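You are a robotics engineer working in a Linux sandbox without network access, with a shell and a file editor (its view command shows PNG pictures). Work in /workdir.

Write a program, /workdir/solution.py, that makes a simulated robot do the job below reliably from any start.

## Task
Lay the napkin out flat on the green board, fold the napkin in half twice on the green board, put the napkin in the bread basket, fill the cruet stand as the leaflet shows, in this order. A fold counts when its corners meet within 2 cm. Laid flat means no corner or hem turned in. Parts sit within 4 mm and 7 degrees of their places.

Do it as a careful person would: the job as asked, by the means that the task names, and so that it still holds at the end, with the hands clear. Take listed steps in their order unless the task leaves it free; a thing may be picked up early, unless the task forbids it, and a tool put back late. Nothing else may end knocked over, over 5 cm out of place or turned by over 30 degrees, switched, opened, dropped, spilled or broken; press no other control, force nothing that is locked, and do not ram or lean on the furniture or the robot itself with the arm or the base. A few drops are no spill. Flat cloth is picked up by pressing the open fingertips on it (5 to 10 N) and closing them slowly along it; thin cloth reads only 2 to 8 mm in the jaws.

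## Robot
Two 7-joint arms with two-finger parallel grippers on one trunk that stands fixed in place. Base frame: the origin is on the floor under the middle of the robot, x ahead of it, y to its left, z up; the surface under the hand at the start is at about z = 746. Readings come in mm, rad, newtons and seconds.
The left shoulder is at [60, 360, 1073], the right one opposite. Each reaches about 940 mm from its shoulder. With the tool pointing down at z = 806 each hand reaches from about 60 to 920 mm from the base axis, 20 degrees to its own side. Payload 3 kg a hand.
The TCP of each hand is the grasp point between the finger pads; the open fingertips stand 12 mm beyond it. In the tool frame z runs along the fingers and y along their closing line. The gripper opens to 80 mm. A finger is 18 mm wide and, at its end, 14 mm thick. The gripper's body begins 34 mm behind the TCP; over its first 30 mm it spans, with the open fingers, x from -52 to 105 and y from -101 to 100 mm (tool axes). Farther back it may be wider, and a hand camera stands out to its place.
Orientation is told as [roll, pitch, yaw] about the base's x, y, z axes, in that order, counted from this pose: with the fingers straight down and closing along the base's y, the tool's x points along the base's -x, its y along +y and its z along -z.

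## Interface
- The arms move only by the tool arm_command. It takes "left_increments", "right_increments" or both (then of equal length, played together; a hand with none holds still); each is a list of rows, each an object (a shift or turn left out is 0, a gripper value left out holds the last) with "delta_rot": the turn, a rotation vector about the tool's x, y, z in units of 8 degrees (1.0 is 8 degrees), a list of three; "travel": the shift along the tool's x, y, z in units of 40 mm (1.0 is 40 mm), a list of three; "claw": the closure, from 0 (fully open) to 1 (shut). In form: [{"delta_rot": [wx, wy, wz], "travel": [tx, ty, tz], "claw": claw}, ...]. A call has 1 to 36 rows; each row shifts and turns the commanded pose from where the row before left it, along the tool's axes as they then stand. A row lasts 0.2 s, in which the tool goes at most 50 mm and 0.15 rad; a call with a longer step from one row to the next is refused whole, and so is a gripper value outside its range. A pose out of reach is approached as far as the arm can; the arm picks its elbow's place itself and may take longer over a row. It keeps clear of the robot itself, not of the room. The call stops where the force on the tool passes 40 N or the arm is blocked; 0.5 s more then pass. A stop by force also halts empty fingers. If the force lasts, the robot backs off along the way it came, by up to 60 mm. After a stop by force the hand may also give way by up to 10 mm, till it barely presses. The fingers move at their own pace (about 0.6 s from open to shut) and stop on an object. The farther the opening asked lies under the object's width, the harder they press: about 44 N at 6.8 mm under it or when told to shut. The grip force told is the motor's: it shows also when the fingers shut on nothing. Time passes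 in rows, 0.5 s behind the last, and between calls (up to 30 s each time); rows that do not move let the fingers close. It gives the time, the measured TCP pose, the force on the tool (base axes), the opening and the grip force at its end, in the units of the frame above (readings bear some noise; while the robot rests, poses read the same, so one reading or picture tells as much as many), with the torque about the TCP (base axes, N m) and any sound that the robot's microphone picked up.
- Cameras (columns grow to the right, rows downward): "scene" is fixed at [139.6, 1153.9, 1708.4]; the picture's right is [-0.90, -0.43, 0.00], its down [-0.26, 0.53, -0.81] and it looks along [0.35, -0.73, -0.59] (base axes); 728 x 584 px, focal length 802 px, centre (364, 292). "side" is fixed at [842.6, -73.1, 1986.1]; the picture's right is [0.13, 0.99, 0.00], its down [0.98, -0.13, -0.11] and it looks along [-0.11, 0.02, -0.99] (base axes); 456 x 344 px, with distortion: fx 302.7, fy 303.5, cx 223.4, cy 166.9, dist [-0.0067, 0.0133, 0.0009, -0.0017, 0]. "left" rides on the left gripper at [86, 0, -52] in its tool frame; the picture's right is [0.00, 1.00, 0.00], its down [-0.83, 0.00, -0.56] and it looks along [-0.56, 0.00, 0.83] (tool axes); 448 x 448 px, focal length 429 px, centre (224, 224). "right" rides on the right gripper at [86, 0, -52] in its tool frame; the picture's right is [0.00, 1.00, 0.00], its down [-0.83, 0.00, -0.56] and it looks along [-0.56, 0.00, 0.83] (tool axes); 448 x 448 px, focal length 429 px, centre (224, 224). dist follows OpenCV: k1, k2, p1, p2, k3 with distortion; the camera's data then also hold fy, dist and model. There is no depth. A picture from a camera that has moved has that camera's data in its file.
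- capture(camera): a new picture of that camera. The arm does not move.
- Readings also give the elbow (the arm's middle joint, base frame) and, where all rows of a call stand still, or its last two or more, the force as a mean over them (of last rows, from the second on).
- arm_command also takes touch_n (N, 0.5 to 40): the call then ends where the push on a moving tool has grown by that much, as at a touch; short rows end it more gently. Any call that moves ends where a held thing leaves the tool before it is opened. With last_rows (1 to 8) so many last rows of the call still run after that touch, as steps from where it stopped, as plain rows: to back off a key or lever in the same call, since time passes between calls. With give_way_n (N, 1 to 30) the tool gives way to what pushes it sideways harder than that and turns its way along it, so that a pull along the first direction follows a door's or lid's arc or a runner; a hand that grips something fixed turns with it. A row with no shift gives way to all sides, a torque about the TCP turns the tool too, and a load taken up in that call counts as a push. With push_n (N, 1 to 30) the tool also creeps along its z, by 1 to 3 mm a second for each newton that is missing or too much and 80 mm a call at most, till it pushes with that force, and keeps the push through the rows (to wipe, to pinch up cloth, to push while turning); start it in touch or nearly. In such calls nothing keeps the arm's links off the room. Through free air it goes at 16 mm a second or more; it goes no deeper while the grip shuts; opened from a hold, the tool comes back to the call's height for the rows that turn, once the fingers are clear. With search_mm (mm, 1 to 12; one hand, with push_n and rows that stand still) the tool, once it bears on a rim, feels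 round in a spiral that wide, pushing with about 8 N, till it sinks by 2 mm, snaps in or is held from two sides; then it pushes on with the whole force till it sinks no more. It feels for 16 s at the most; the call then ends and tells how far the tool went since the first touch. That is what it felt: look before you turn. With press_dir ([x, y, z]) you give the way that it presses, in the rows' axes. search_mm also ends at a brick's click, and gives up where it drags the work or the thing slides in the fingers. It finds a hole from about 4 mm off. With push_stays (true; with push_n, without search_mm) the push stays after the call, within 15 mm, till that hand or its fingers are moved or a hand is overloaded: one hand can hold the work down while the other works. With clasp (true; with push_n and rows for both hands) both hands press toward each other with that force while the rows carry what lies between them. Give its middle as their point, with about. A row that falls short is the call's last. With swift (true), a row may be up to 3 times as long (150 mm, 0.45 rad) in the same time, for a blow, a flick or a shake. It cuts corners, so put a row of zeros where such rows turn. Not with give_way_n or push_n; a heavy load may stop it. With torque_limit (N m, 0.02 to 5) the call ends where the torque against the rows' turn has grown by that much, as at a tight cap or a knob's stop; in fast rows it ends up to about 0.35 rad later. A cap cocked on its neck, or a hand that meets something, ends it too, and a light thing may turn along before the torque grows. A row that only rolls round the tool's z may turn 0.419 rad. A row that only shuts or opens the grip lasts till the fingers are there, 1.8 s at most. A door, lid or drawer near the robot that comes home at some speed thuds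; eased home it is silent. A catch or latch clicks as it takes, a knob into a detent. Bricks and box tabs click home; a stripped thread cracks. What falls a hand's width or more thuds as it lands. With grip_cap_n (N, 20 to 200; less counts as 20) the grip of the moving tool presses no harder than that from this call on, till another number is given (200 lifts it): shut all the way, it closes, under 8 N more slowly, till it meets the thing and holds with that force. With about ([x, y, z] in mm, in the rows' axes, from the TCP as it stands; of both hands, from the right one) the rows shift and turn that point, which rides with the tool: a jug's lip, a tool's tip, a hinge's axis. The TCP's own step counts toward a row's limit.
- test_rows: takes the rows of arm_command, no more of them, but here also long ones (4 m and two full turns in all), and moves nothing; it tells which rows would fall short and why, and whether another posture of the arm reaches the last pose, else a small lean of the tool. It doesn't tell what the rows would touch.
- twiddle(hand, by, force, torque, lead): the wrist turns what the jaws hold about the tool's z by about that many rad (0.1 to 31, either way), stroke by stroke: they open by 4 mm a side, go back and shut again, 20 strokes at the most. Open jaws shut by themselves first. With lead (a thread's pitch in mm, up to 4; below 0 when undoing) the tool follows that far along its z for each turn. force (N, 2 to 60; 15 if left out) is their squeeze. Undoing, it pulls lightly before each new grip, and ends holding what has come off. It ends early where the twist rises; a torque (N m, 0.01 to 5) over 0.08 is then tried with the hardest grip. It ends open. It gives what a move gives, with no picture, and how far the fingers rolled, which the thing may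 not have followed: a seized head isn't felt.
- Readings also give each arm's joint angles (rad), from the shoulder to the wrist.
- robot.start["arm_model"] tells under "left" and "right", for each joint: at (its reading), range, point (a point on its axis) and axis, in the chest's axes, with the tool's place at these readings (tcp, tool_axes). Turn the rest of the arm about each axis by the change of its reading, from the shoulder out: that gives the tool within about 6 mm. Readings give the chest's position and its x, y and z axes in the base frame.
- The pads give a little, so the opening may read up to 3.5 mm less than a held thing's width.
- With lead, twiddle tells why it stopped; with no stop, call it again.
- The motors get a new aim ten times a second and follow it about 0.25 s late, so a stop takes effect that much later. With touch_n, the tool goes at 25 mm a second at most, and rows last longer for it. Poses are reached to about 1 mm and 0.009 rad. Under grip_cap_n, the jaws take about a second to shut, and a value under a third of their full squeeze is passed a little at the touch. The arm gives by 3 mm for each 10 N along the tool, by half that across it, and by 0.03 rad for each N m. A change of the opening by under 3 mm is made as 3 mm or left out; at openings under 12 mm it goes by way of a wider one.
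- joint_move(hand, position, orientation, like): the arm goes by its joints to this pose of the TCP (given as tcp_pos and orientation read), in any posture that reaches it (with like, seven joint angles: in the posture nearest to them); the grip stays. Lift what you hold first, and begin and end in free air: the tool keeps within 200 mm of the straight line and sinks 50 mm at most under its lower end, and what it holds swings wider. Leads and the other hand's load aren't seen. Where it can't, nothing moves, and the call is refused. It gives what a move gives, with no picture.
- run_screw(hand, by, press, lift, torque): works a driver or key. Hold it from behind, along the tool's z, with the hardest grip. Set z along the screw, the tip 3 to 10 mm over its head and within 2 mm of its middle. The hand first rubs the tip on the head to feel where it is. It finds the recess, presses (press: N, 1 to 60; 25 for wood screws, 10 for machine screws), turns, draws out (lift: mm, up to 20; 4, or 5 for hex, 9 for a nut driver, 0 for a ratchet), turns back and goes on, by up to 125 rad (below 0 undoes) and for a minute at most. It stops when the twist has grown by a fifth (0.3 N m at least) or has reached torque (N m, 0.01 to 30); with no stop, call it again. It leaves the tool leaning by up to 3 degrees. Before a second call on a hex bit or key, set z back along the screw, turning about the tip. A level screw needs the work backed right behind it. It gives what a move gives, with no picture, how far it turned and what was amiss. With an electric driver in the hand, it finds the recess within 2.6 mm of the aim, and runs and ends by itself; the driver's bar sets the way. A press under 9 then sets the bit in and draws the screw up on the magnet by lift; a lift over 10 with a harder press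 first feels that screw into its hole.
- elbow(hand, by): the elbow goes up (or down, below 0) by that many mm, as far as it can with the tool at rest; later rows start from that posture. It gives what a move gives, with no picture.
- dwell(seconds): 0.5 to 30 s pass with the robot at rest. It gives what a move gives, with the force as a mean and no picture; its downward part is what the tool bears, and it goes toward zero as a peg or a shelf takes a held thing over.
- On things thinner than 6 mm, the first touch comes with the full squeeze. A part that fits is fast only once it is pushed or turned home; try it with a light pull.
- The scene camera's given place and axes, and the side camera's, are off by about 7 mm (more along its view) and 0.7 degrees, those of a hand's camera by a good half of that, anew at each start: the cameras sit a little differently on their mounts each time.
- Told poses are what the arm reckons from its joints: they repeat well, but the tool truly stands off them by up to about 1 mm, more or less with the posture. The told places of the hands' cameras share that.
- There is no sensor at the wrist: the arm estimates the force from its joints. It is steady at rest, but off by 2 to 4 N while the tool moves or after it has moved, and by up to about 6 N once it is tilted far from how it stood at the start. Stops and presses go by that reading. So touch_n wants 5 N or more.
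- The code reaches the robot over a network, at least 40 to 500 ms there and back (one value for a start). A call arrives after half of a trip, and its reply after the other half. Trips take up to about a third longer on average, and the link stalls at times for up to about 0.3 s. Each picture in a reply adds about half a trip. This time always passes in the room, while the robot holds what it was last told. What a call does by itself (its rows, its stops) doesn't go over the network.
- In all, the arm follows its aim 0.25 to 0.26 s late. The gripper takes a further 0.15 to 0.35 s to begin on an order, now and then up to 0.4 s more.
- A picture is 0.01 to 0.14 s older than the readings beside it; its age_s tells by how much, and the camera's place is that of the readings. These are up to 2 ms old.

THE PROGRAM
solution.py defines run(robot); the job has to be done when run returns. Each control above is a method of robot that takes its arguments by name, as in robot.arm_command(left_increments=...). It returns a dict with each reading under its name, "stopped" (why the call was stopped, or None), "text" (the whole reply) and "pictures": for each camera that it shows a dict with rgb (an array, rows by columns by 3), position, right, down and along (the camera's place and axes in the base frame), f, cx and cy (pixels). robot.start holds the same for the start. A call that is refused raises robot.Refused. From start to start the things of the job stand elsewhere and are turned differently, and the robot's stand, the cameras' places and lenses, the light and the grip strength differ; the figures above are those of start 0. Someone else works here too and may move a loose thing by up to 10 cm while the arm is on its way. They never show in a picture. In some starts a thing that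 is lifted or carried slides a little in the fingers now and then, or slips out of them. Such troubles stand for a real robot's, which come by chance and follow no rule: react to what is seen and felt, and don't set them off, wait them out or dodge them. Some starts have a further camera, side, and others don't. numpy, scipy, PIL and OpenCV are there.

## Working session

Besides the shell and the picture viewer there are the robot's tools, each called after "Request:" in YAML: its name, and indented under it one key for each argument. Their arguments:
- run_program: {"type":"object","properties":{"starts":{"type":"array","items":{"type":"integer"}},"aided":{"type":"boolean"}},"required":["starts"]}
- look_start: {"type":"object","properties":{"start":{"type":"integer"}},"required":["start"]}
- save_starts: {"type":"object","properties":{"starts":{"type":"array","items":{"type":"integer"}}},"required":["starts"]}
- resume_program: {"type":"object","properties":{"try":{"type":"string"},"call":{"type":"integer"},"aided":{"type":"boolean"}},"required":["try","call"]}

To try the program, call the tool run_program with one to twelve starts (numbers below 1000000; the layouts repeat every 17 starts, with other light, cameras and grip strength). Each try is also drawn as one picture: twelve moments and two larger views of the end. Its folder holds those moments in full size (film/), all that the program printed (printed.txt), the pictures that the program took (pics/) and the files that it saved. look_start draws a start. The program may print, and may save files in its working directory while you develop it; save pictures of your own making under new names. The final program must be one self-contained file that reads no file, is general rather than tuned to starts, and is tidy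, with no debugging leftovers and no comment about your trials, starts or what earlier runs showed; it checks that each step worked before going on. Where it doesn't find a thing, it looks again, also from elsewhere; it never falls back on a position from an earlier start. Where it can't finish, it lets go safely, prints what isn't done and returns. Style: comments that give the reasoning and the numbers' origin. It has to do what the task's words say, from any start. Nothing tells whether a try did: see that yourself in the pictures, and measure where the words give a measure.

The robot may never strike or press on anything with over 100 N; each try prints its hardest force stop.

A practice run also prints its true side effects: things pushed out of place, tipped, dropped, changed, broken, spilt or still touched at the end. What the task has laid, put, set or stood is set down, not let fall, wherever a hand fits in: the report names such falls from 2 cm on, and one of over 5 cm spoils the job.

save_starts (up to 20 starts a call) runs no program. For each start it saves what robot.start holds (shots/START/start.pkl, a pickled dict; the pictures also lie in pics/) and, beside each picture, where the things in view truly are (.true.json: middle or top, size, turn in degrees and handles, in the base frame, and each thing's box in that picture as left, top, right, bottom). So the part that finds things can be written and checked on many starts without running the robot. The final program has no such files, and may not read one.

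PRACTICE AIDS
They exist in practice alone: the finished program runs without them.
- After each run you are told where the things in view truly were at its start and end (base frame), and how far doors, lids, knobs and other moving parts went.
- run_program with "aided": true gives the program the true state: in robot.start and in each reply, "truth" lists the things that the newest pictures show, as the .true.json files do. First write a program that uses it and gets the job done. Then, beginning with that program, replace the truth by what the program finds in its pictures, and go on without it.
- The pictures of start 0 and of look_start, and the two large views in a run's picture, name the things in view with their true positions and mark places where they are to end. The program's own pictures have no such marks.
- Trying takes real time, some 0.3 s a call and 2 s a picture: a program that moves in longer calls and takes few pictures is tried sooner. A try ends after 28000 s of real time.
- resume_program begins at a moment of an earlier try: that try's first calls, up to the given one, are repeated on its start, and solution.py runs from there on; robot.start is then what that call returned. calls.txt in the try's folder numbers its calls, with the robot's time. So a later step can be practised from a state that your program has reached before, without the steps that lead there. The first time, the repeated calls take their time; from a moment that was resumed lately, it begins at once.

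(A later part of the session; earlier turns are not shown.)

```bash
cd /workdir && ls && ls src dev && wc -l src/*.py && cat src/a_motion.py src/b_camera.py
```

```text
__pycache__
dev
pics
runs
shots
solution.py
src
start0
view
dev:
base.py
crop.py
dbg.py
exp.sh
last.sh
lib0.py
mont.py
mont2.py
mount0.pkl
over.json
pics.sh
summ.py
t1.py
t2.py
t3.py
t4.py
t5.py
t6.py
t7.py
t8.py
t9.py
tile.py
w1.py
w2.py
x1.py
x2.py
x3.py
x4.py
x5.py
x6.py
x7.py
x_common.py
y1.py
y10.py
y11.py
y12.py
y13.py
y14.py
y15.py
y16.py
y17.py
y18.py
y19.py
y2.py
y20.py
y21.py
y22.py
y23.py
y24.py
y3.py
y4.py
y5.py
y6.py
y7.py
y8.py
y9.py
y_common.py
y_e.py
y_pair.py
y_s.py
y_z.py
y_z2.py
z1.py
z2.py
z3.py
z4.py
z5.py

src:
a_motion.py
b_camera.py
c_body.py
d_room.py
e_survey.py
g_handle.py
i_parts.py
j_cruet.py
  159 src/a_motion.py
  127 src/b_camera.py
   83 src/c_body.py
  110 src/d_room.py
  143 src/e_survey.py
   75 src/g_handle.py
  182 src/i_parts.py
  283 src/j_cruet.py
 1162 total
import contextlib
import copy
import itertools
import math

import cv2
import numpy as np
from scipy import ndimage, optimize, signal
from scipy.spatial.transform import Rotation

HANDS = ("left", "right")


class GiveUp(Exception):
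    """A step cannot be finished."""


def unit(v):
    v = np.asarray(v, float)
    return v / max(np.linalg.norm(v), 1e-9)


def heading(degrees):
    return np.array([math.cos(math.radians(degrees)), math.sin(math.radians(degrees))])


def bearing(v):
    return math.degrees(math.atan2(v[1], v[0]))


def wrap(degrees, period=360.0):
    return (degrees + period / 2) % period - period / 2


def norm(v):
    return float(np.linalg.norm(v))


# ----------------------------------------------------------------------------- poses
# A pose is (x, y, z, yaw, lean_x, lean_y) in mm and degrees. The tool is turned by yaw
# about the vertical and then tipped so that its fingers point along the lean vector.
# Yaw is never wrapped, so a straight blend of two poses stays inside the wrist's range.

TOOL_DOWN = np.diag([-1.0, 1.0, -1.0])


def pose(xy, z, yaw=0.0, lean=(0.0, 0.0)):
    return np.array([xy[0], xy[1], z, yaw, lean[0], lean[1]], float)


def raised(p, dz):
    return p + [0, 0, dz, 0, 0, 0]


def blend(path, at):
    """Poses between the waypoints of a path; whole numbers are the waypoints themselves."""
    return np.column_stack([np.interp(at, np.arange(len(path)), column) for column in np.transpose(path)])


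def axes(p):
    """The tool's axes as columns, for one pose or for an array of poses."""
    p = np.asarray(p, float)
    zero = np.zeros_like(p[..., 0])
    tip = Rotation.from_rotvec(np.stack([p[..., 5], -p[..., 4], zero], -1), degrees=True)
    turn = Rotation.from_rotvec(np.stack([zero, zero, p[..., 3]], -1), degrees=True)
    return (tip * turn).as_matrix() @ TOOL_DOWN


def pose_from(position, tool_axes, near_yaw):
    z = tool_axes[:, 2]
    lean = unit(z[:2]) * math.degrees(math.atan2(norm(z[:2]), -z[2]))
    turn = axes(pose((0, 0), 0, 0, lean)).T @ tool_axes
    yaw = -math.degrees(math.atan2(turn[1, 0], turn[0, 0]))
    return pose(position, position[2], near_yaw + wrap(yaw - near_yaw), lean)


class Arms:
    """Turns waypoints into rows and keeps track of where the hands were sent."""

    def __init__(self, robot):
        self.robot = robot
        self.now = robot.start
        self.aim = {}
        for hand in HANDS:
            shoulder, *_, wrist = self.now[hand + "_joint angles"]
            self.aim[hand] = pose((0, 0), 0, math.degrees(wrist - shoulder) * (1 if hand == "left" else -1))
            self.aim[hand] = self.at(hand)

    def tool_axes(self, hand):
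        return Rotation.from_euler("xyz", self.now[hand + "_orientation"]).as_matrix() @ TOOL_DOWN

    def at(self, hand):
        return pose_from(self.now[hand + "_tcp_pos"], self.tool_axes(hand), self.aim[hand][3])

    def width(self, hand):
        return self.now[hand + "_grip_width"]

    def force(self, hand):
        return np.array(self.now[hand + "_ft_force"], float)

    def send(self, rows, **options):
        self.now = self.robot.arm_command(**{h + "_increments": r for h, r in rows.items()}, **options)
        return self.now["stopped"]

    def resync(self, hand):
        """After a stop the commanded pose is unknown: the arm gives 0.3 mm per N along the tool."""
        self.aim[hand] = raised(self.at(hand), -0.3 * max(self.force(hand)[2], 0.0))

    def move(self, paths, step=45.0, opening=None, **options):
        """Play one waypoint or a list of them for each hand, in step. Returns why it stopped, or None.

        The opening is one value, or a list with one for the start and one for each waypoint."""
        paths = {h: np.vstack([self.aim[h], p]) for h, p in paths.items()}
        legs = np.array([np.diff(p, axis=0) for p in paths.values()])
        turn = np.abs(legs[..., 3]) + np.linalg.norm(legs[..., 4:], axis=-1)
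        # A row may turn 8.6 degrees; slow moves turn more slowly too.
        cost = np.maximum(np.linalg.norm(legs[..., :3], axis=-1) / step, turn / min(8.0, 2 + step / 5)).max(0)
        if np.all(np.abs(legs[..., [0, 1, 2, 4, 5]]) < 1e-6) and step >= 45:
            cost = turn.max(0) / 22
        stations = np.r_[0, np.cumsum(np.maximum(cost, 1e-6))]
        times = np.linspace(0, stations[-1], math.ceil(stations[-1] - 1e-9) + 1)
        claws = [{}] * len(times) if opening is None else [
            {"claw": 1 - w / 80} for w in np.interp(times, stations, np.broadcast_to(opening, len(stations)))]
        tracks, rows = {}, {}
        for hand, path in paths.items():
            track = blend(path, np.interp(times, stations, np.arange(len(path))))
            frames = axes(track)
            back = frames[:-1].transpose(0, 2, 1)
            shifts = np.einsum("nij,nj->ni", back, np.diff(track[:, :3], axis=0)) / 40
            turns = Rotation.from_matrix(back @ frames[1:]).as_rotvec(degrees=True) / 8
            tracks[hand] = track
            rows[hand] = [{"travel": s.tolist(), "delta_rot": t.tolist(), **c} for s, t, c in zip(shifts, turns, claws[1:])]
        for first in range(0, len(times) - 1, 36):
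            stopped = self.send({h: r[first:first + 36] for h, r in rows.items()}, **options)
            for hand, track in tracks.items():
                self.aim[hand] = track[min(first + 36, len(times) - 1)]
                miss = self.at(hand) - self.aim[hand]
                if norm(miss[:3]) > 12 or norm(miss[3:]) > 4:
                    stopped = stopped or f"the {hand} hand fell short by {norm(miss[:3]):.0f} mm"
            for hand in tracks:
                miss = self.at(hand) - self.aim[hand]
                if stopped or "push_n" in options:
                    self.resync(hand)
                elif norm(self.force(hand)) < 4.5 and (norm(miss[:3]) > 1.6 or norm(miss[3:]) > 0.8):
                    self.aim[hand] = self.at(hand)
            if stopped:
                return stopped
        return None

    def grip(self, hands, openings, **options):
        """Drive the jaws through a list of openings (mm) with the tools at rest."""
        stopped = self.send({h: [{"claw": 1 - w / 80} for w in openings] for h in hands}, **options)
        if stopped or "push_n" in options:
            for hand in hands:
                self.resync(hand)
        return stopped

    def wait(self, seconds):
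        self.now = self.robot.dwell(seconds=seconds)


# ----------------------------------------------------------------------------- cameras

CAMERA_AT = np.array([86.0, 0.0, -52.0])    # on the hand, in tool axes
CAMERA_TILT = 34.3                          # degrees between its view and the fingers


def camera_pose(target, distance, yaw, slant=0.0):
    """The pose that sees a point from that far, from straight above or slanted forward by some degrees."""
    p = pose((0, 0), 0, yaw, heading(yaw) * (slant - CAMERA_TILT))
    along = np.r_[heading(yaw) * math.sin(math.radians(slant)), -math.cos(math.radians(slant))]
    p[:3] = np.asarray(target, float) - along * distance - axes(p) @ CAMERA_AT
    return p


def on_level(xy, z):
    xy = np.asarray(xy, float)
    return np.concatenate([xy, np.broadcast_to(z, xy.shape[:-1])[..., None]], -1)


def sample(image, pixels):
    """Bilinear values of an image at an array of (column, row) places."""
    where = [pixels[..., 1], pixels[..., 0]]
    if image.ndim == 2:
        return ndimage.map_coordinates(image.astype(np.float32), where, order=1, mode="nearest")
    return np.stack([sample(image[..., k], pixels) for k in range(image.shape[2])], -1)


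def redness(rgb):
    """About -0.2 on the board, 0.1 on the table and on white checks, 0.55 on red checks."""
    rgb = np.asarray(rgb, np.float32)
    return (rgb[..., 0] - rgb[..., 1]) / (rgb[..., 0] + rgb[..., 1] + 8)


def is_green(rgb):
    """The board's green; the oil is a yellow green with as much red in it as green."""
    rgb = np.asarray(rgb, np.float32)
    return (redness(rgb) < -0.09) & (rgb[..., 2] > 0.4 * rgb[..., 1]) & (rgb[..., 2] < 0.97 * rgb[..., 1])


def disc(radius):
    size = 2 * round(radius) + 1
    return cv2.getStructuringElement(cv2.MORPH_ELLIPSE, (size, size))


def opened(mask, radius):
    return cv2.morphologyEx(mask.astype(np.uint8), cv2.MORPH_OPEN, disc(radius)) > 0


def closed(mask, radius):
    return cv2.morphologyEx(mask.astype(np.uint8), cv2.MORPH_CLOSE, disc(radius)) > 0


def grown(mask, radius):
    return cv2.dilate(mask.astype(np.uint8), disc(radius)) > 0


def largest(mask):
    labels, count = ndimage.label(mask)
    return labels == 1 + np.argmax(np.bincount(labels.ravel())[1:]) if count else mask


class View:
    """A picture with its pinhole camera. `seen` leaves out what the hand's own fingers cover."""

    def __init__(self, picture, mount=np.zeros(6), opening=None):
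        self.rgb = np.asarray(picture["rgb"])
        self.focal = picture["f"]
        self.centre = np.array([picture["cx"], picture["cy"]]) - 0.5
        self.told_position = np.array(picture["position"], float)
        self.told_frame = np.column_stack([picture[k] for k in ("right", "down", "along")])
        self.correct(mount)
        self.seen = np.ones(self.rgb.shape[:2], bool)
        if opening is not None:
            # The fingertips are about 100 mm from the lens and show below row 335 of 448.
            rows, columns = np.indices(self.seen.shape)
            aside = np.abs(columns - self.centre[0]) / self.focal * 100 - opening / 2
            self.seen = (rows < 0.72 * len(rows)) | (aside < -8) | (aside > 30)

    def correct(self, mount):
        """Apply the mount's error: a shift (mm) and a turn (degrees), both in the camera's own axes."""
        self.position = self.told_position + self.told_frame @ mount[:3]
        self.frame = self.told_frame @ Rotation.from_rotvec(mount[3:], degrees=True).as_matrix()

    def project(self, points):
        local = (np.asarray(points, float) - self.position) @ self.frame
        return local[..., :2] / np.maximum(local[..., 2:], 1e-3) * self.focal + self.centre

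    def rays(self, pixels):
        flat = (np.asarray(pixels, float) - self.centre) / self.focal
        return np.concatenate([flat, np.ones_like(flat[..., :1])], -1) @ self.frame.T

    def locate(self, pixels, z):
        """Where the pixels' rays meet a level."""
        rays = self.rays(pixels)
        return (self.position + rays * ((z - self.position[2]) / np.minimum(rays[..., 2:], -1e-3)))[..., :2]

    def shows(self, points):
        pixels = np.round(self.project(points)).astype(int)
        inner = np.clip(pixels, 1, np.array(self.seen.shape[::-1]) - 2)
        return (inner == pixels).all(-1) & self.seen[inner[..., 1], inner[..., 0]]

    def hide(self, points):
        """Leave out what a solid with these corner points covers."""
        cover = np.zeros(self.seen.shape, np.uint8)
        cv2.fillConvexPoly(cover, cv2.convexHull(np.clip(self.project(points), -3000, 3000).round().astype(np.int32)), 1)
        self.seen = self.seen & ~grown(cover, 2)

    def colours(self, points):
        return sample(self.rgb, self.project(points))


class Plan:
    """One level of a view, redrawn from straight above: columns along x, rows along y, `scale` pixels a mm."""

    def __init__(self, view, centre, half, z, scale=1.0):
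        self.view, self.origin, self.scale = view, np.subtract(centre, half), scale
        rows, columns = np.indices((round(2 * half * scale),) * 2)
        self.xy = self.origin + np.stack([columns, rows], -1) / scale
        points = on_level(self.xy, z)
        self.rgb = cv2.remap(view.rgb, view.project(points).astype(np.float32), None, cv2.INTER_CUBIC,
                             borderMode=cv2.BORDER_REPLICATE).astype(np.float32)
        self.seen = view.shows(points)

    def at(self, image, xy):
        return sample(image, (np.asarray(xy, float) - self.origin) * self.scale)
```

```bash
cd /workdir && cat src/c_body.py src/d_room.py
```

```text
# ----------------------------------------------------------------------------- reach and clearance

SHOULDER = {"left": np.array([60.0, 360.0, 1073.0]), "right": np.array([60.0, -360.0, 1073.0])}
ARM_SPAN = 719.0        # shoulder to wrist centre with the arm straight, from the arm model
WRIST_BACK = 207.0      # the wrist centre lies this far behind the TCP ...
WRIST_ASIDE = 88.0      # ... and this far off the tool's axis, toward the shoulder
# Joint 7 turns from -209 to 119 degrees (mirrored on the right); 15 degrees are kept in hand.
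YAW_RANGE = {"left": (-194.0, 104.0), "right": (-104.0, 194.0)}


def wrist_centres(hand, poses):
    z = axes(poses)[..., 2]
    on_axis = poses[..., :3] - WRIST_BACK * z
    home = SHOULDER[hand] - on_axis
    home -= z * (home * z).sum(-1, keepdims=True)
    return on_axis + WRIST_ASIDE * home / np.linalg.norm(home, axis=-1, keepdims=True)


def reach_left(hand, poses):
    """How many mm of reach are to spare at each pose; negative where the wrist cannot turn that far."""
    poses = np.asarray(poses, float)
    arm = wrist_centres(hand, poses) - SHOULDER[hand]
    turn = poses[..., 3] - np.degrees(np.arctan2(arm[..., 1], arm[..., 0]))
    low, high = YAW_RANGE[hand]
    spare = ARM_SPAN - np.linalg.norm(arm, axis=-1)
    return np.where((turn < low) | (turn > high), -100.0, spare)


def box_points(x, y, z, pitch):
    """Points on the faces of a box given by its three ranges."""
    ticks = [np.linspace(a, b, max(2, math.ceil(abs(b - a) / pitch) + 1)) for a, b in (x, y, z)]
    grid = np.stack(np.meshgrid(*ticks, indexing="ij"), -1)
    inner = np.zeros(grid.shape[:3], bool)
    inner[1:-1, 1:-1, 1:-1] = True
    return grid[~inner]


def finger_points(opening):
    """The pads are 18 x 14 mm; toward the body the fingers bend outward by 12 mm."""
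    half = opening / 2
    finger = np.vstack([box_points((-9, 9), (half, half + 14), (-6, 12), 6),
                        box_points((-10, 10), (half + 10, half + 20), (-15, -15), 6),
                        box_points((-11, 11), (half + 12, half + 26), (-34, -24), 8)])
    return np.vstack([finger, finger * [1, -1, 1]])


def body_points():
    """The gripper behind the fingers, as measured in pictures of one hand taken by the other."""
    around = np.array([heading(a) for a in range(0, 360, 20)])
    parts = [box_points((-20, 20), (-102, 102), (-62, -34), 10),
             box_points((-27, 27), (-102, 102), (-122, -76), 16),
             box_points((-52, -25), (-16, 16), (-90, -54), 10),
             box_points((76, 110), (-16, 16), (-93, -58), 11)]
    parts += [box_points((x, x), (-8, 8), (-122 + 0.45 * x, -106 + 0.45 * x), 16) for x in range(30, 80, 10)]
    parts += [np.column_stack([around * radius, np.full(len(around), z)])
              for radius, z in ((46, -120), (90, -125), (90, -155), (46, -190), (60, -230), (60, -300))]
    return np.vstack(parts)


BODY = body_points()


def hand_points(poses, points):
    poses = np.asarray(poses, float)
    return poses[..., None, :3] + points @ np.swapaxes(axes(poses), -1, -2)


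def arm_points(hand, p):
    """A coarse outline of hand, wrist and forearm, as centres and radii of balls."""
    tool = np.array([[0, y, z] for y in (-75, -25, 25, 75) for z in (-55, -95)] +
                    [[0, 0, -5], [93, 0, -75], [-35, 0, -72], [0, 0, -150], [0, 0, -210], [0, 0, -260]], float)
    radii = [33] * 8 + [30, 25, 25, 85, 55, 55] + [85, 70, 70]
    wrist = wrist_centres(hand, p)
    elbow = (wrist + SHOULDER[hand]) / 2 + [0, 0, 180]
    forearm = [wrist + (elbow - wrist) * k for k in (0, 0.3, 0.6)]
    return np.vstack([hand_points(p, tool), forearm]), np.array(radii, float)


def gap_between_arms(left, right):
    (a, ra), (b, rb) = arm_points("left", left), arm_points("right", right)
    return float((np.linalg.norm(a[:, None] - b[None], axis=-1) - ra[:, None] - rb[None]).min())


# ----------------------------------------------------------------------------- obstacles and paths

BOARD_Z = 746.0             # the top of the board, as the task gives it
TABLE_Z = BOARD_Z - 6       # the board is 6 mm thick
REST = {"left": pose((360, 500), 1090), "right": pose((360, -500), 1090)}


def rotation(degrees):
    return np.column_stack([heading(degrees), heading(degrees + 90)])


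def outside(*excess):
    """Signed distance from a solid, given by how far each of its bounds is passed."""
    return np.sqrt(sum(np.maximum(e, 0) ** 2 for e in excess)) + np.minimum(np.maximum.reduce(excess), 0)


class Block:
    """An upright box that stands on the table."""

    def __init__(self, centre, yaw, half, top):
        self.centre, self.yaw, self.half, self.top = np.array(centre, float), yaw, np.array(half, float), top

    def local(self, points):
        return (np.asarray(points, float)[..., :2] - self.centre) @ rotation(self.yaw)

    def world(self, local):
        return self.centre + np.asarray(local, float) @ rotation(self.yaw).T

    def corners(self):
        return self.world(self.half * [[1, 1], [-1, 1], [-1, -1], [1, -1]])

    def distance(self, points):
        beyond = np.abs(self.local(points)) - self.half
        return outside(beyond[..., 0], beyond[..., 1], points[..., 2] - self.top)


class Post:
    """An upright cylinder that stands on the table."""

    def __init__(self, centre, radius, top):
        self.centre, self.radius, self.top = np.array(centre, float), radius, top

    def distance(self, points):
        return outside(np.linalg.norm(points[..., :2] - self.centre, axis=-1) - self.radius, points[..., 2] - self.top)


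class Leaflet:
    """The leaflet, 265 mm high, leans back by 27 degrees from its foot. It stands behind the board's left half."""

    def __init__(self, board, gap=0.0, turn=0.0):
        self.foot = Block(board.world((board.half[0] + gap, 310)), board.yaw + turn, (0, 0), TABLE_Z)

    def distance(self, points):
        ahead, aside = np.moveaxis(self.foot.local(points), -1, 0)
        face = (points[..., 2] - TABLE_Z) * math.sin(0.45) - ahead * math.cos(0.45)
        return outside(face, -350 - aside, points[..., 2] - (TABLE_Z + 270))


class Planner(Arms):
    """Arms that find their way round what stands on the table, and round each other."""

    def __init__(self, robot):
        super().__init__(robot)
        self.obstacles = []
        self.load = np.zeros((0, 3))    # outline of what is carried, in the tool's axes

    def clearance(self, poses, opening, obstacles=None):
        """The least gap between the hand and the room, for each pose. Fingertips may touch the table."""
        points = hand_points(poses, np.vstack([BODY, self.load, finger_points(opening)]))
        gap = points[..., :len(BODY) + len(self.load), 2].min(-1) - BOARD_Z
        for obstacle in self.obstacles if obstacles is None else obstacles:
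            gap = np.minimum(gap, obstacle.distance(points).min(-1))
        return gap

    def passable(self, paths, opening):
        tracks = {}
        for hand in HANDS:
            path = np.vstack([self.aim[hand], *paths.get(hand, [])])
            tracks[hand] = blend(path, np.linspace(0, len(path) - 1, 43))
            if hand in paths:
                gap = self.clearance(tracks[hand], max(opening or 0, self.width(hand)))
                reach = reach_left(hand, tracks[hand])
                if gap.min() < min(15, gap[0] - 1, gap[-1] - 1) or reach.min() < min(5, reach[0] - 1, reach[-1] - 1):
                    return False
        gap = [gap_between_arms(*pair) for pair in zip(tracks["left"][::3], tracks["right"][::3])]
        return min(gap) >= min(20, gap[0] - 1, max(gap[-1] - 1, 0))

    def route(self, goals, opening):
        """The lowest clear way to the goals: straight, or up, across and down, drawn in if the reach is short."""
        ways = [{hand: [goal] for hand, goal in goals.items()}]
        for pull, height in itertools.product((0.0, 0.12, 0.3), (850, 920, 990, 1060, 1130)):
            ways.append({})
            for hand, goal in goals.items():
                ends = [raised(p, max(0.0, height - p[2])) for p in (self.aim[hand], goal)]
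                for end in ends:
                    end[:2] += pull * (REST[hand][:2] - end[:2])
                ways[-1][hand] = ends + [goal]
        return next((way for way in ways if self.passable(way, opening)), None)

    def go(self, goals, opening=None, step=45.0):
        """Travel through free air. A hand that is in the way goes to its rest first."""
        way = self.route(goals, opening)
        if way is None:
            for hand in sorted(HANDS, key=lambda h: h in goals):
                aside = self.route({hand: REST[hand]}, None)
                if way is None and aside is not None and not self.move(aside, step):
                    way = self.route(goals, opening)
        return "no clear way" if way is None else self.move(way, step, opening)
```

```bash
cd /workdir && cat src/e_survey.py src/g_handle.py
```

```text
# ----------------------------------------------------------------------------- board, table and cameras

BOARD_HALF = np.array([205.0, 210.0])       # the board measures 410 by 420 mm


def enclosing_block(xy, top):
    """The smallest rectangle round some points, with its first axis the one nearer to the base's x."""
    centre, _, angle = cv2.minAreaRect(np.asarray(xy, np.float32))
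    block = Block(centre, wrap(angle, 90), (0, 0), top)
    block.half = np.abs(block.local(xy)).max(0)
    return block


def board_in(views, around, half):
    """The rectangle round the largest green patch that the views show together, or None."""
    plans = [Plan(view, around, half, BOARD_Z) for view in views]
    green = np.any([is_green(cv2.blur(plan.rgb, (5, 5))) & plan.seen for plan in plans], 0)
    green = largest(opened(closed(green, 3), 28))
    return enclosing_block(plans[0].xy[green], BOARD_Z) if green.sum() > 150 ** 2 else None


def board_edges(view, board):
    """Pixels where the green ends, searched across the four sides of the expected board."""
    offsets = np.arange(-16, 16.1, 0.5)
    found = []
    for axis, sign in itertools.product((0, 1), (1, -1)):
        local = np.zeros((60, len(offsets), 2))
        local[..., 1 - axis] = np.linspace(-0.94, 0.94, 60)[:, None] * board.half[1 - axis]
        local[..., axis] = sign * (board.half[axis] + offsets)
        points = on_level(board.world(local), BOARD_Z)
        colours = view.colours(points)
        for line, colour, shown in zip(points, colours, view.shows(points).all(1)):
            green = ndimage.uniform_filter1d(colour[:, 1] - colour[:, 0], 3)
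            inside, beyond = np.median(green[:10]), np.median(green[-10:])
            if shown and is_green(colour[:10].mean(0)) and -0.02 < redness(colour[-10:].mean(0)) < 0.2:
                last = np.nonzero(green > (inside + beyond) / 2)[0][-1]
                if last < len(green) - 1:
                    part = (green[last] - (inside + beyond) / 2) / (green[last] - green[last + 1])
                    found.append((*view.project(line[last] + part * (line[last + 1] - line[last])), axis, sign))
    return np.reshape(found, (-1, 4))


def calibrate(views, board):
    """Fit the board and both cameras' mounts to the board's edges, seen by each hand from several sides."""
    def unpack(x):
        return {"left": x[:6], "right": x[6:12]}, Block(x[12:14], x[14], x[15:17], BOARD_Z)

    def beyond(x):
        mounts, block = unpack(x)
        parts = []
        for (hand, view), points in zip(views, edges):
            view.correct(mounts[hand])
            axis, sign = points[:, 2].astype(int), points[:, 3]
            # The outline is the board's rounded top edge, or its foot where the camera sees that side.
            parts.append(np.minimum(*[sign * block.local(view.locate(points[:, :2], z))[np.arange(len(axis)), axis]
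                                      for z in (BOARD_Z - 1, TABLE_Z + 1)]) - block.half[axis])
        return np.concatenate(parts)

    def misfit(x):
        # The mounts are off by some 3 mm (more along the view) and 0.3 degrees. The 50 or so points of an edge
        # share the arm's error of about 0.7 mm, so together they count as one measurement. The board's size
        # tells how far away the cameras are, unless it is plainly another board.
        size = x[15:17] - BOARD_HALF
        return np.r_[x[:12] / np.tile([3, 3, 7, 0.3, 0.3, 0.3], 2), weights * beyond(x) / 0.7 / math.sqrt(50),
                     size / 0.5 * (np.abs(board.half - BOARD_HALF).max() < 8)]

    x = np.r_[np.zeros(12), board.centre, board.yaw, board.half]
    for spread in (10, 3, 2):
        edges = [board_edges(view, unpack(x)[1]) for _, view in views]
        weights = 1 / (1 + (beyond(x) / spread) ** 2)
        x = optimize.least_squares(misfit, x, x_scale="jac").x
    errors = np.abs(beyond(x))
    if len(errors) < 400 or np.median(errors) > 1.5:
        raise GiveUp("the board's edges do not fit a rectangle")
    return unpack(x)


class Worker(Planner):
    """The arms with their cameras, and what they have found out about the table."""

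    def __init__(self, robot):
        super().__init__(robot)
        self.mounts = {hand: np.zeros(6) for hand in HANDS}
        self.board = self.table_edge = None

    def surface(self, xy):
        return BOARD_Z if np.all(np.abs(self.board.local(xy)) < self.board.half) else TABLE_Z

    def picture(self, hand):
        return View(self.robot.capture(camera=hand)["pictures"][hand], self.mounts[hand], self.width(hand))

    def look(self, hand, target, distance, yaw, slant=0.0):
        """A picture of a point, from as near to the wished side as the arm gets. Empty hands only."""
        wishes = sorted(itertools.product((0, 20, -20, 45, -45, 90, -90), (0, 8, 16, 24, -8, -16), (1, 0.9, 1.15)),
                        key=lambda w: abs(w[0]) / 3 + abs(w[1]) + 100 * abs(w[2] - 1))
        poses = np.array([camera_pose(target, distance * far, yaw + turn, slant + more) for turn, more, far in wishes])
        poses = poses[reach_left(hand, poses) > 15]
        for p in poses[self.clearance(poses, 80) > 20][:4]:
            if not self.go({hand: p}, 80) or self.clearance(self.at(hand), 80) > 20 > norm(self.at(hand)[:3] - p[:3]) / 3:
                return self.picture(hand)
        raise GiveUp(f"the {hand} hand finds no place to look from")

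    def overview(self):
        """The whole board from straight above; yaw 180 holds the camera out beyond the hand."""
        self.go({"left": REST["left"]})
        return self.look("right", on_level(self.board.world((-15, 0)), BOARD_Z), 500, 180)

    def find_board(self):
        """Roughly from the first pictures, then from above, searching the table if need be."""
        self.obstacles = [Block((700, 0), 0, (450, 900), 900)]
        views = [View(picture, opening=80 if name in HANDS else None) for name, picture in self.robot.start["pictures"].items()]
        guess = board_in(views, (600, 0), 550)
        self.go({"left": REST["left"]})
        for spot in ([guess.centre] if guess else []) + [(600, 0), (600, 300), (600, -300)]:
            for _ in range(3):
                guess = board_in([self.look("right", on_level(spot, BOARD_Z) - [15, 0, 0], 520, 180)], spot, 400)
                if guess is None:
                    break
                if norm(guess.centre - spot) < 25:
                    return guess
                spot = guess.centre
        raise GiveUp("no green board is to be seen")

    def survey(self):
        self.board = self.find_board()
        self.keep_to_board()
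        views = []
        for hand, side in (("right", 1), ("left", -1)):
            for local, distance, yaw, slant in (((-15, 0), 500, 180, 0), ((0, 0), 480, 100, 15), ((0, 0), 520, 15, 25),
                                                ((-165, -165), 240, 45, 15), ((-165, -165), 240, 150, 0)):
                with contextlib.suppress(GiveUp):
                    views.append((hand, self.look(hand, on_level(self.board.world(local), BOARD_Z), distance, yaw * side, slant)))
            self.go({hand: REST[hand]})
        self.mounts, self.board = calibrate(views, self.board)
        self.keep_to_board()

    def keep_to_board(self):
        """Until they are found, bottles (140 mm) may stand anywhere left of the board, and low things right of it."""
        board = self.board
        self.obstacles = [Block(board.world((0, board.half[1] + 408)), board.yaw, (600, 400), TABLE_Z + 145), Leaflet(board),
                          Block(board.world((0, -board.half[1] - 408)), board.yaw, (600, 400), TABLE_Z + 70)]


# ----------------------------------------------------------------------------- handling cloth

PINCH_OPENING = 44.0    # a shorter span of flat cloth does not buckle: the fingers just slide over it
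PINCH_OVERLAP = 7.0     # the outer fingertip (14 mm thick) stands half on the cloth
FINGERTIP = 13.5        # the TCP's height when the fingertips rest on one layer


def backed(p, distance):
    """The pose drawn back along its own fingers."""
    return p - np.r_[axes(p)[:, 2] * distance, 0, 0, 0]


class Pinch:
    """Where and how a hand takes the cloth: `inward` points from the outer finger to the inner one."""

    def __init__(self, p, inward, cost):
        self.pose, self.inward, self.cost = p, inward, cost


class Cloth:
    """The moves that take, carry and lay down cloth."""

    def __init__(self, arms, board):
        self.arms, self.board = arms, board

    def surface(self, xy):
        return BOARD_Z if np.all(np.abs(self.board.local(xy)) < self.board.half) else TABLE_Z

    def feasible(self, hand, poses, opening):
        good = reach_left(hand, poses) > 10
        if good.any():
            good[good] = self.arms.clearance(poses[good], opening) > 6
        return good

    def pinches(self, hand, spots, opening=PINCH_OPENING):
        """All ways to pinch at one of the spots (edge point, inward direction, cost), the best first."""
        found = []
        for edge, inward, cost in spots:
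            xy = edge + inward * (PINCH_OVERLAP + opening / 2)
            for half_turns, lean in itertools.product((-2, -1, 0, 1), (0, 8, -8, 16, -16, 24, -24, 32, -32)):
                yaw = wrap(bearing(inward) - 90, 180) + 180 * half_turns
                p = pose(xy, self.surface(xy) + FINGERTIP, yaw, heading(yaw) * lean)
                found.append(Pinch(p, inward, cost + 1.5 * abs(lean)))
        good = self.feasible(hand, np.array([f.pose for f in found]), opening)
        return sorted(itertools.compress(found, good), key=lambda f: f.cost)

    def holds(self, hand, xy, z, yaw, lean=(0.0, 0.0), opening=PINCH_OPENING):
        """Poses (with their costs) that hold the cloth at a point, as near as can be to a wanted attitude."""
        turns = (0, 12, -12, 25, -25, 40, -40, 60, -60, 90, -90)
        leans = [(0, 0)] + [heading(a) * k for k in (11, 22, 33) for a in range(0, 360, 45)]
        found = [(0.5 * abs(t) + norm(extra), pose(xy, z, yaw + t, np.add(lean, extra))) for t in turns for extra in leans]
        good = self.feasible(hand, np.array([p for _, p in found]), opening)
        return sorted(itertools.compress(found, good), key=lambda f: f[0])

    def take(self, pinches, opening=PINCH_OPENING, share=1.0):
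        """Press the fingertips on and close them. The tools follow, so that the inner fingers stay put."""
        arms = self.arms
        if (arms.go({h: backed(p.pose, 50) for h, p in pinches.items()}, opening) or
                arms.move({h: backed(p.pose, 3) for h, p in pinches.items()}, step=20)):
            return False
        arms.grip(pinches, [opening] * 9, push_n=10, give_way_n=1, grip_cap_n=20)
        rows = {}
        for hand, pinch in pinches.items():
            follow = (axes(pinch.pose).T @ np.r_[pinch.inward, 0] * share * opening / 2 / 10 / 40).tolist()
            closing = [{"claw": 1 - w / 80, "travel": follow} for w in np.linspace(opening, 0, 11)[1:]]
            rows[hand] = closing + [{"claw": 1.0}] * 2
        arms.send(rows, push_n=9)
        for hand in pinches:
            arms.resync(hand)
        return all(self.holding(hand) for hand in pinches)

    def holding(self, hand):
        return 0.5 < self.arms.width(hand) < 20
```

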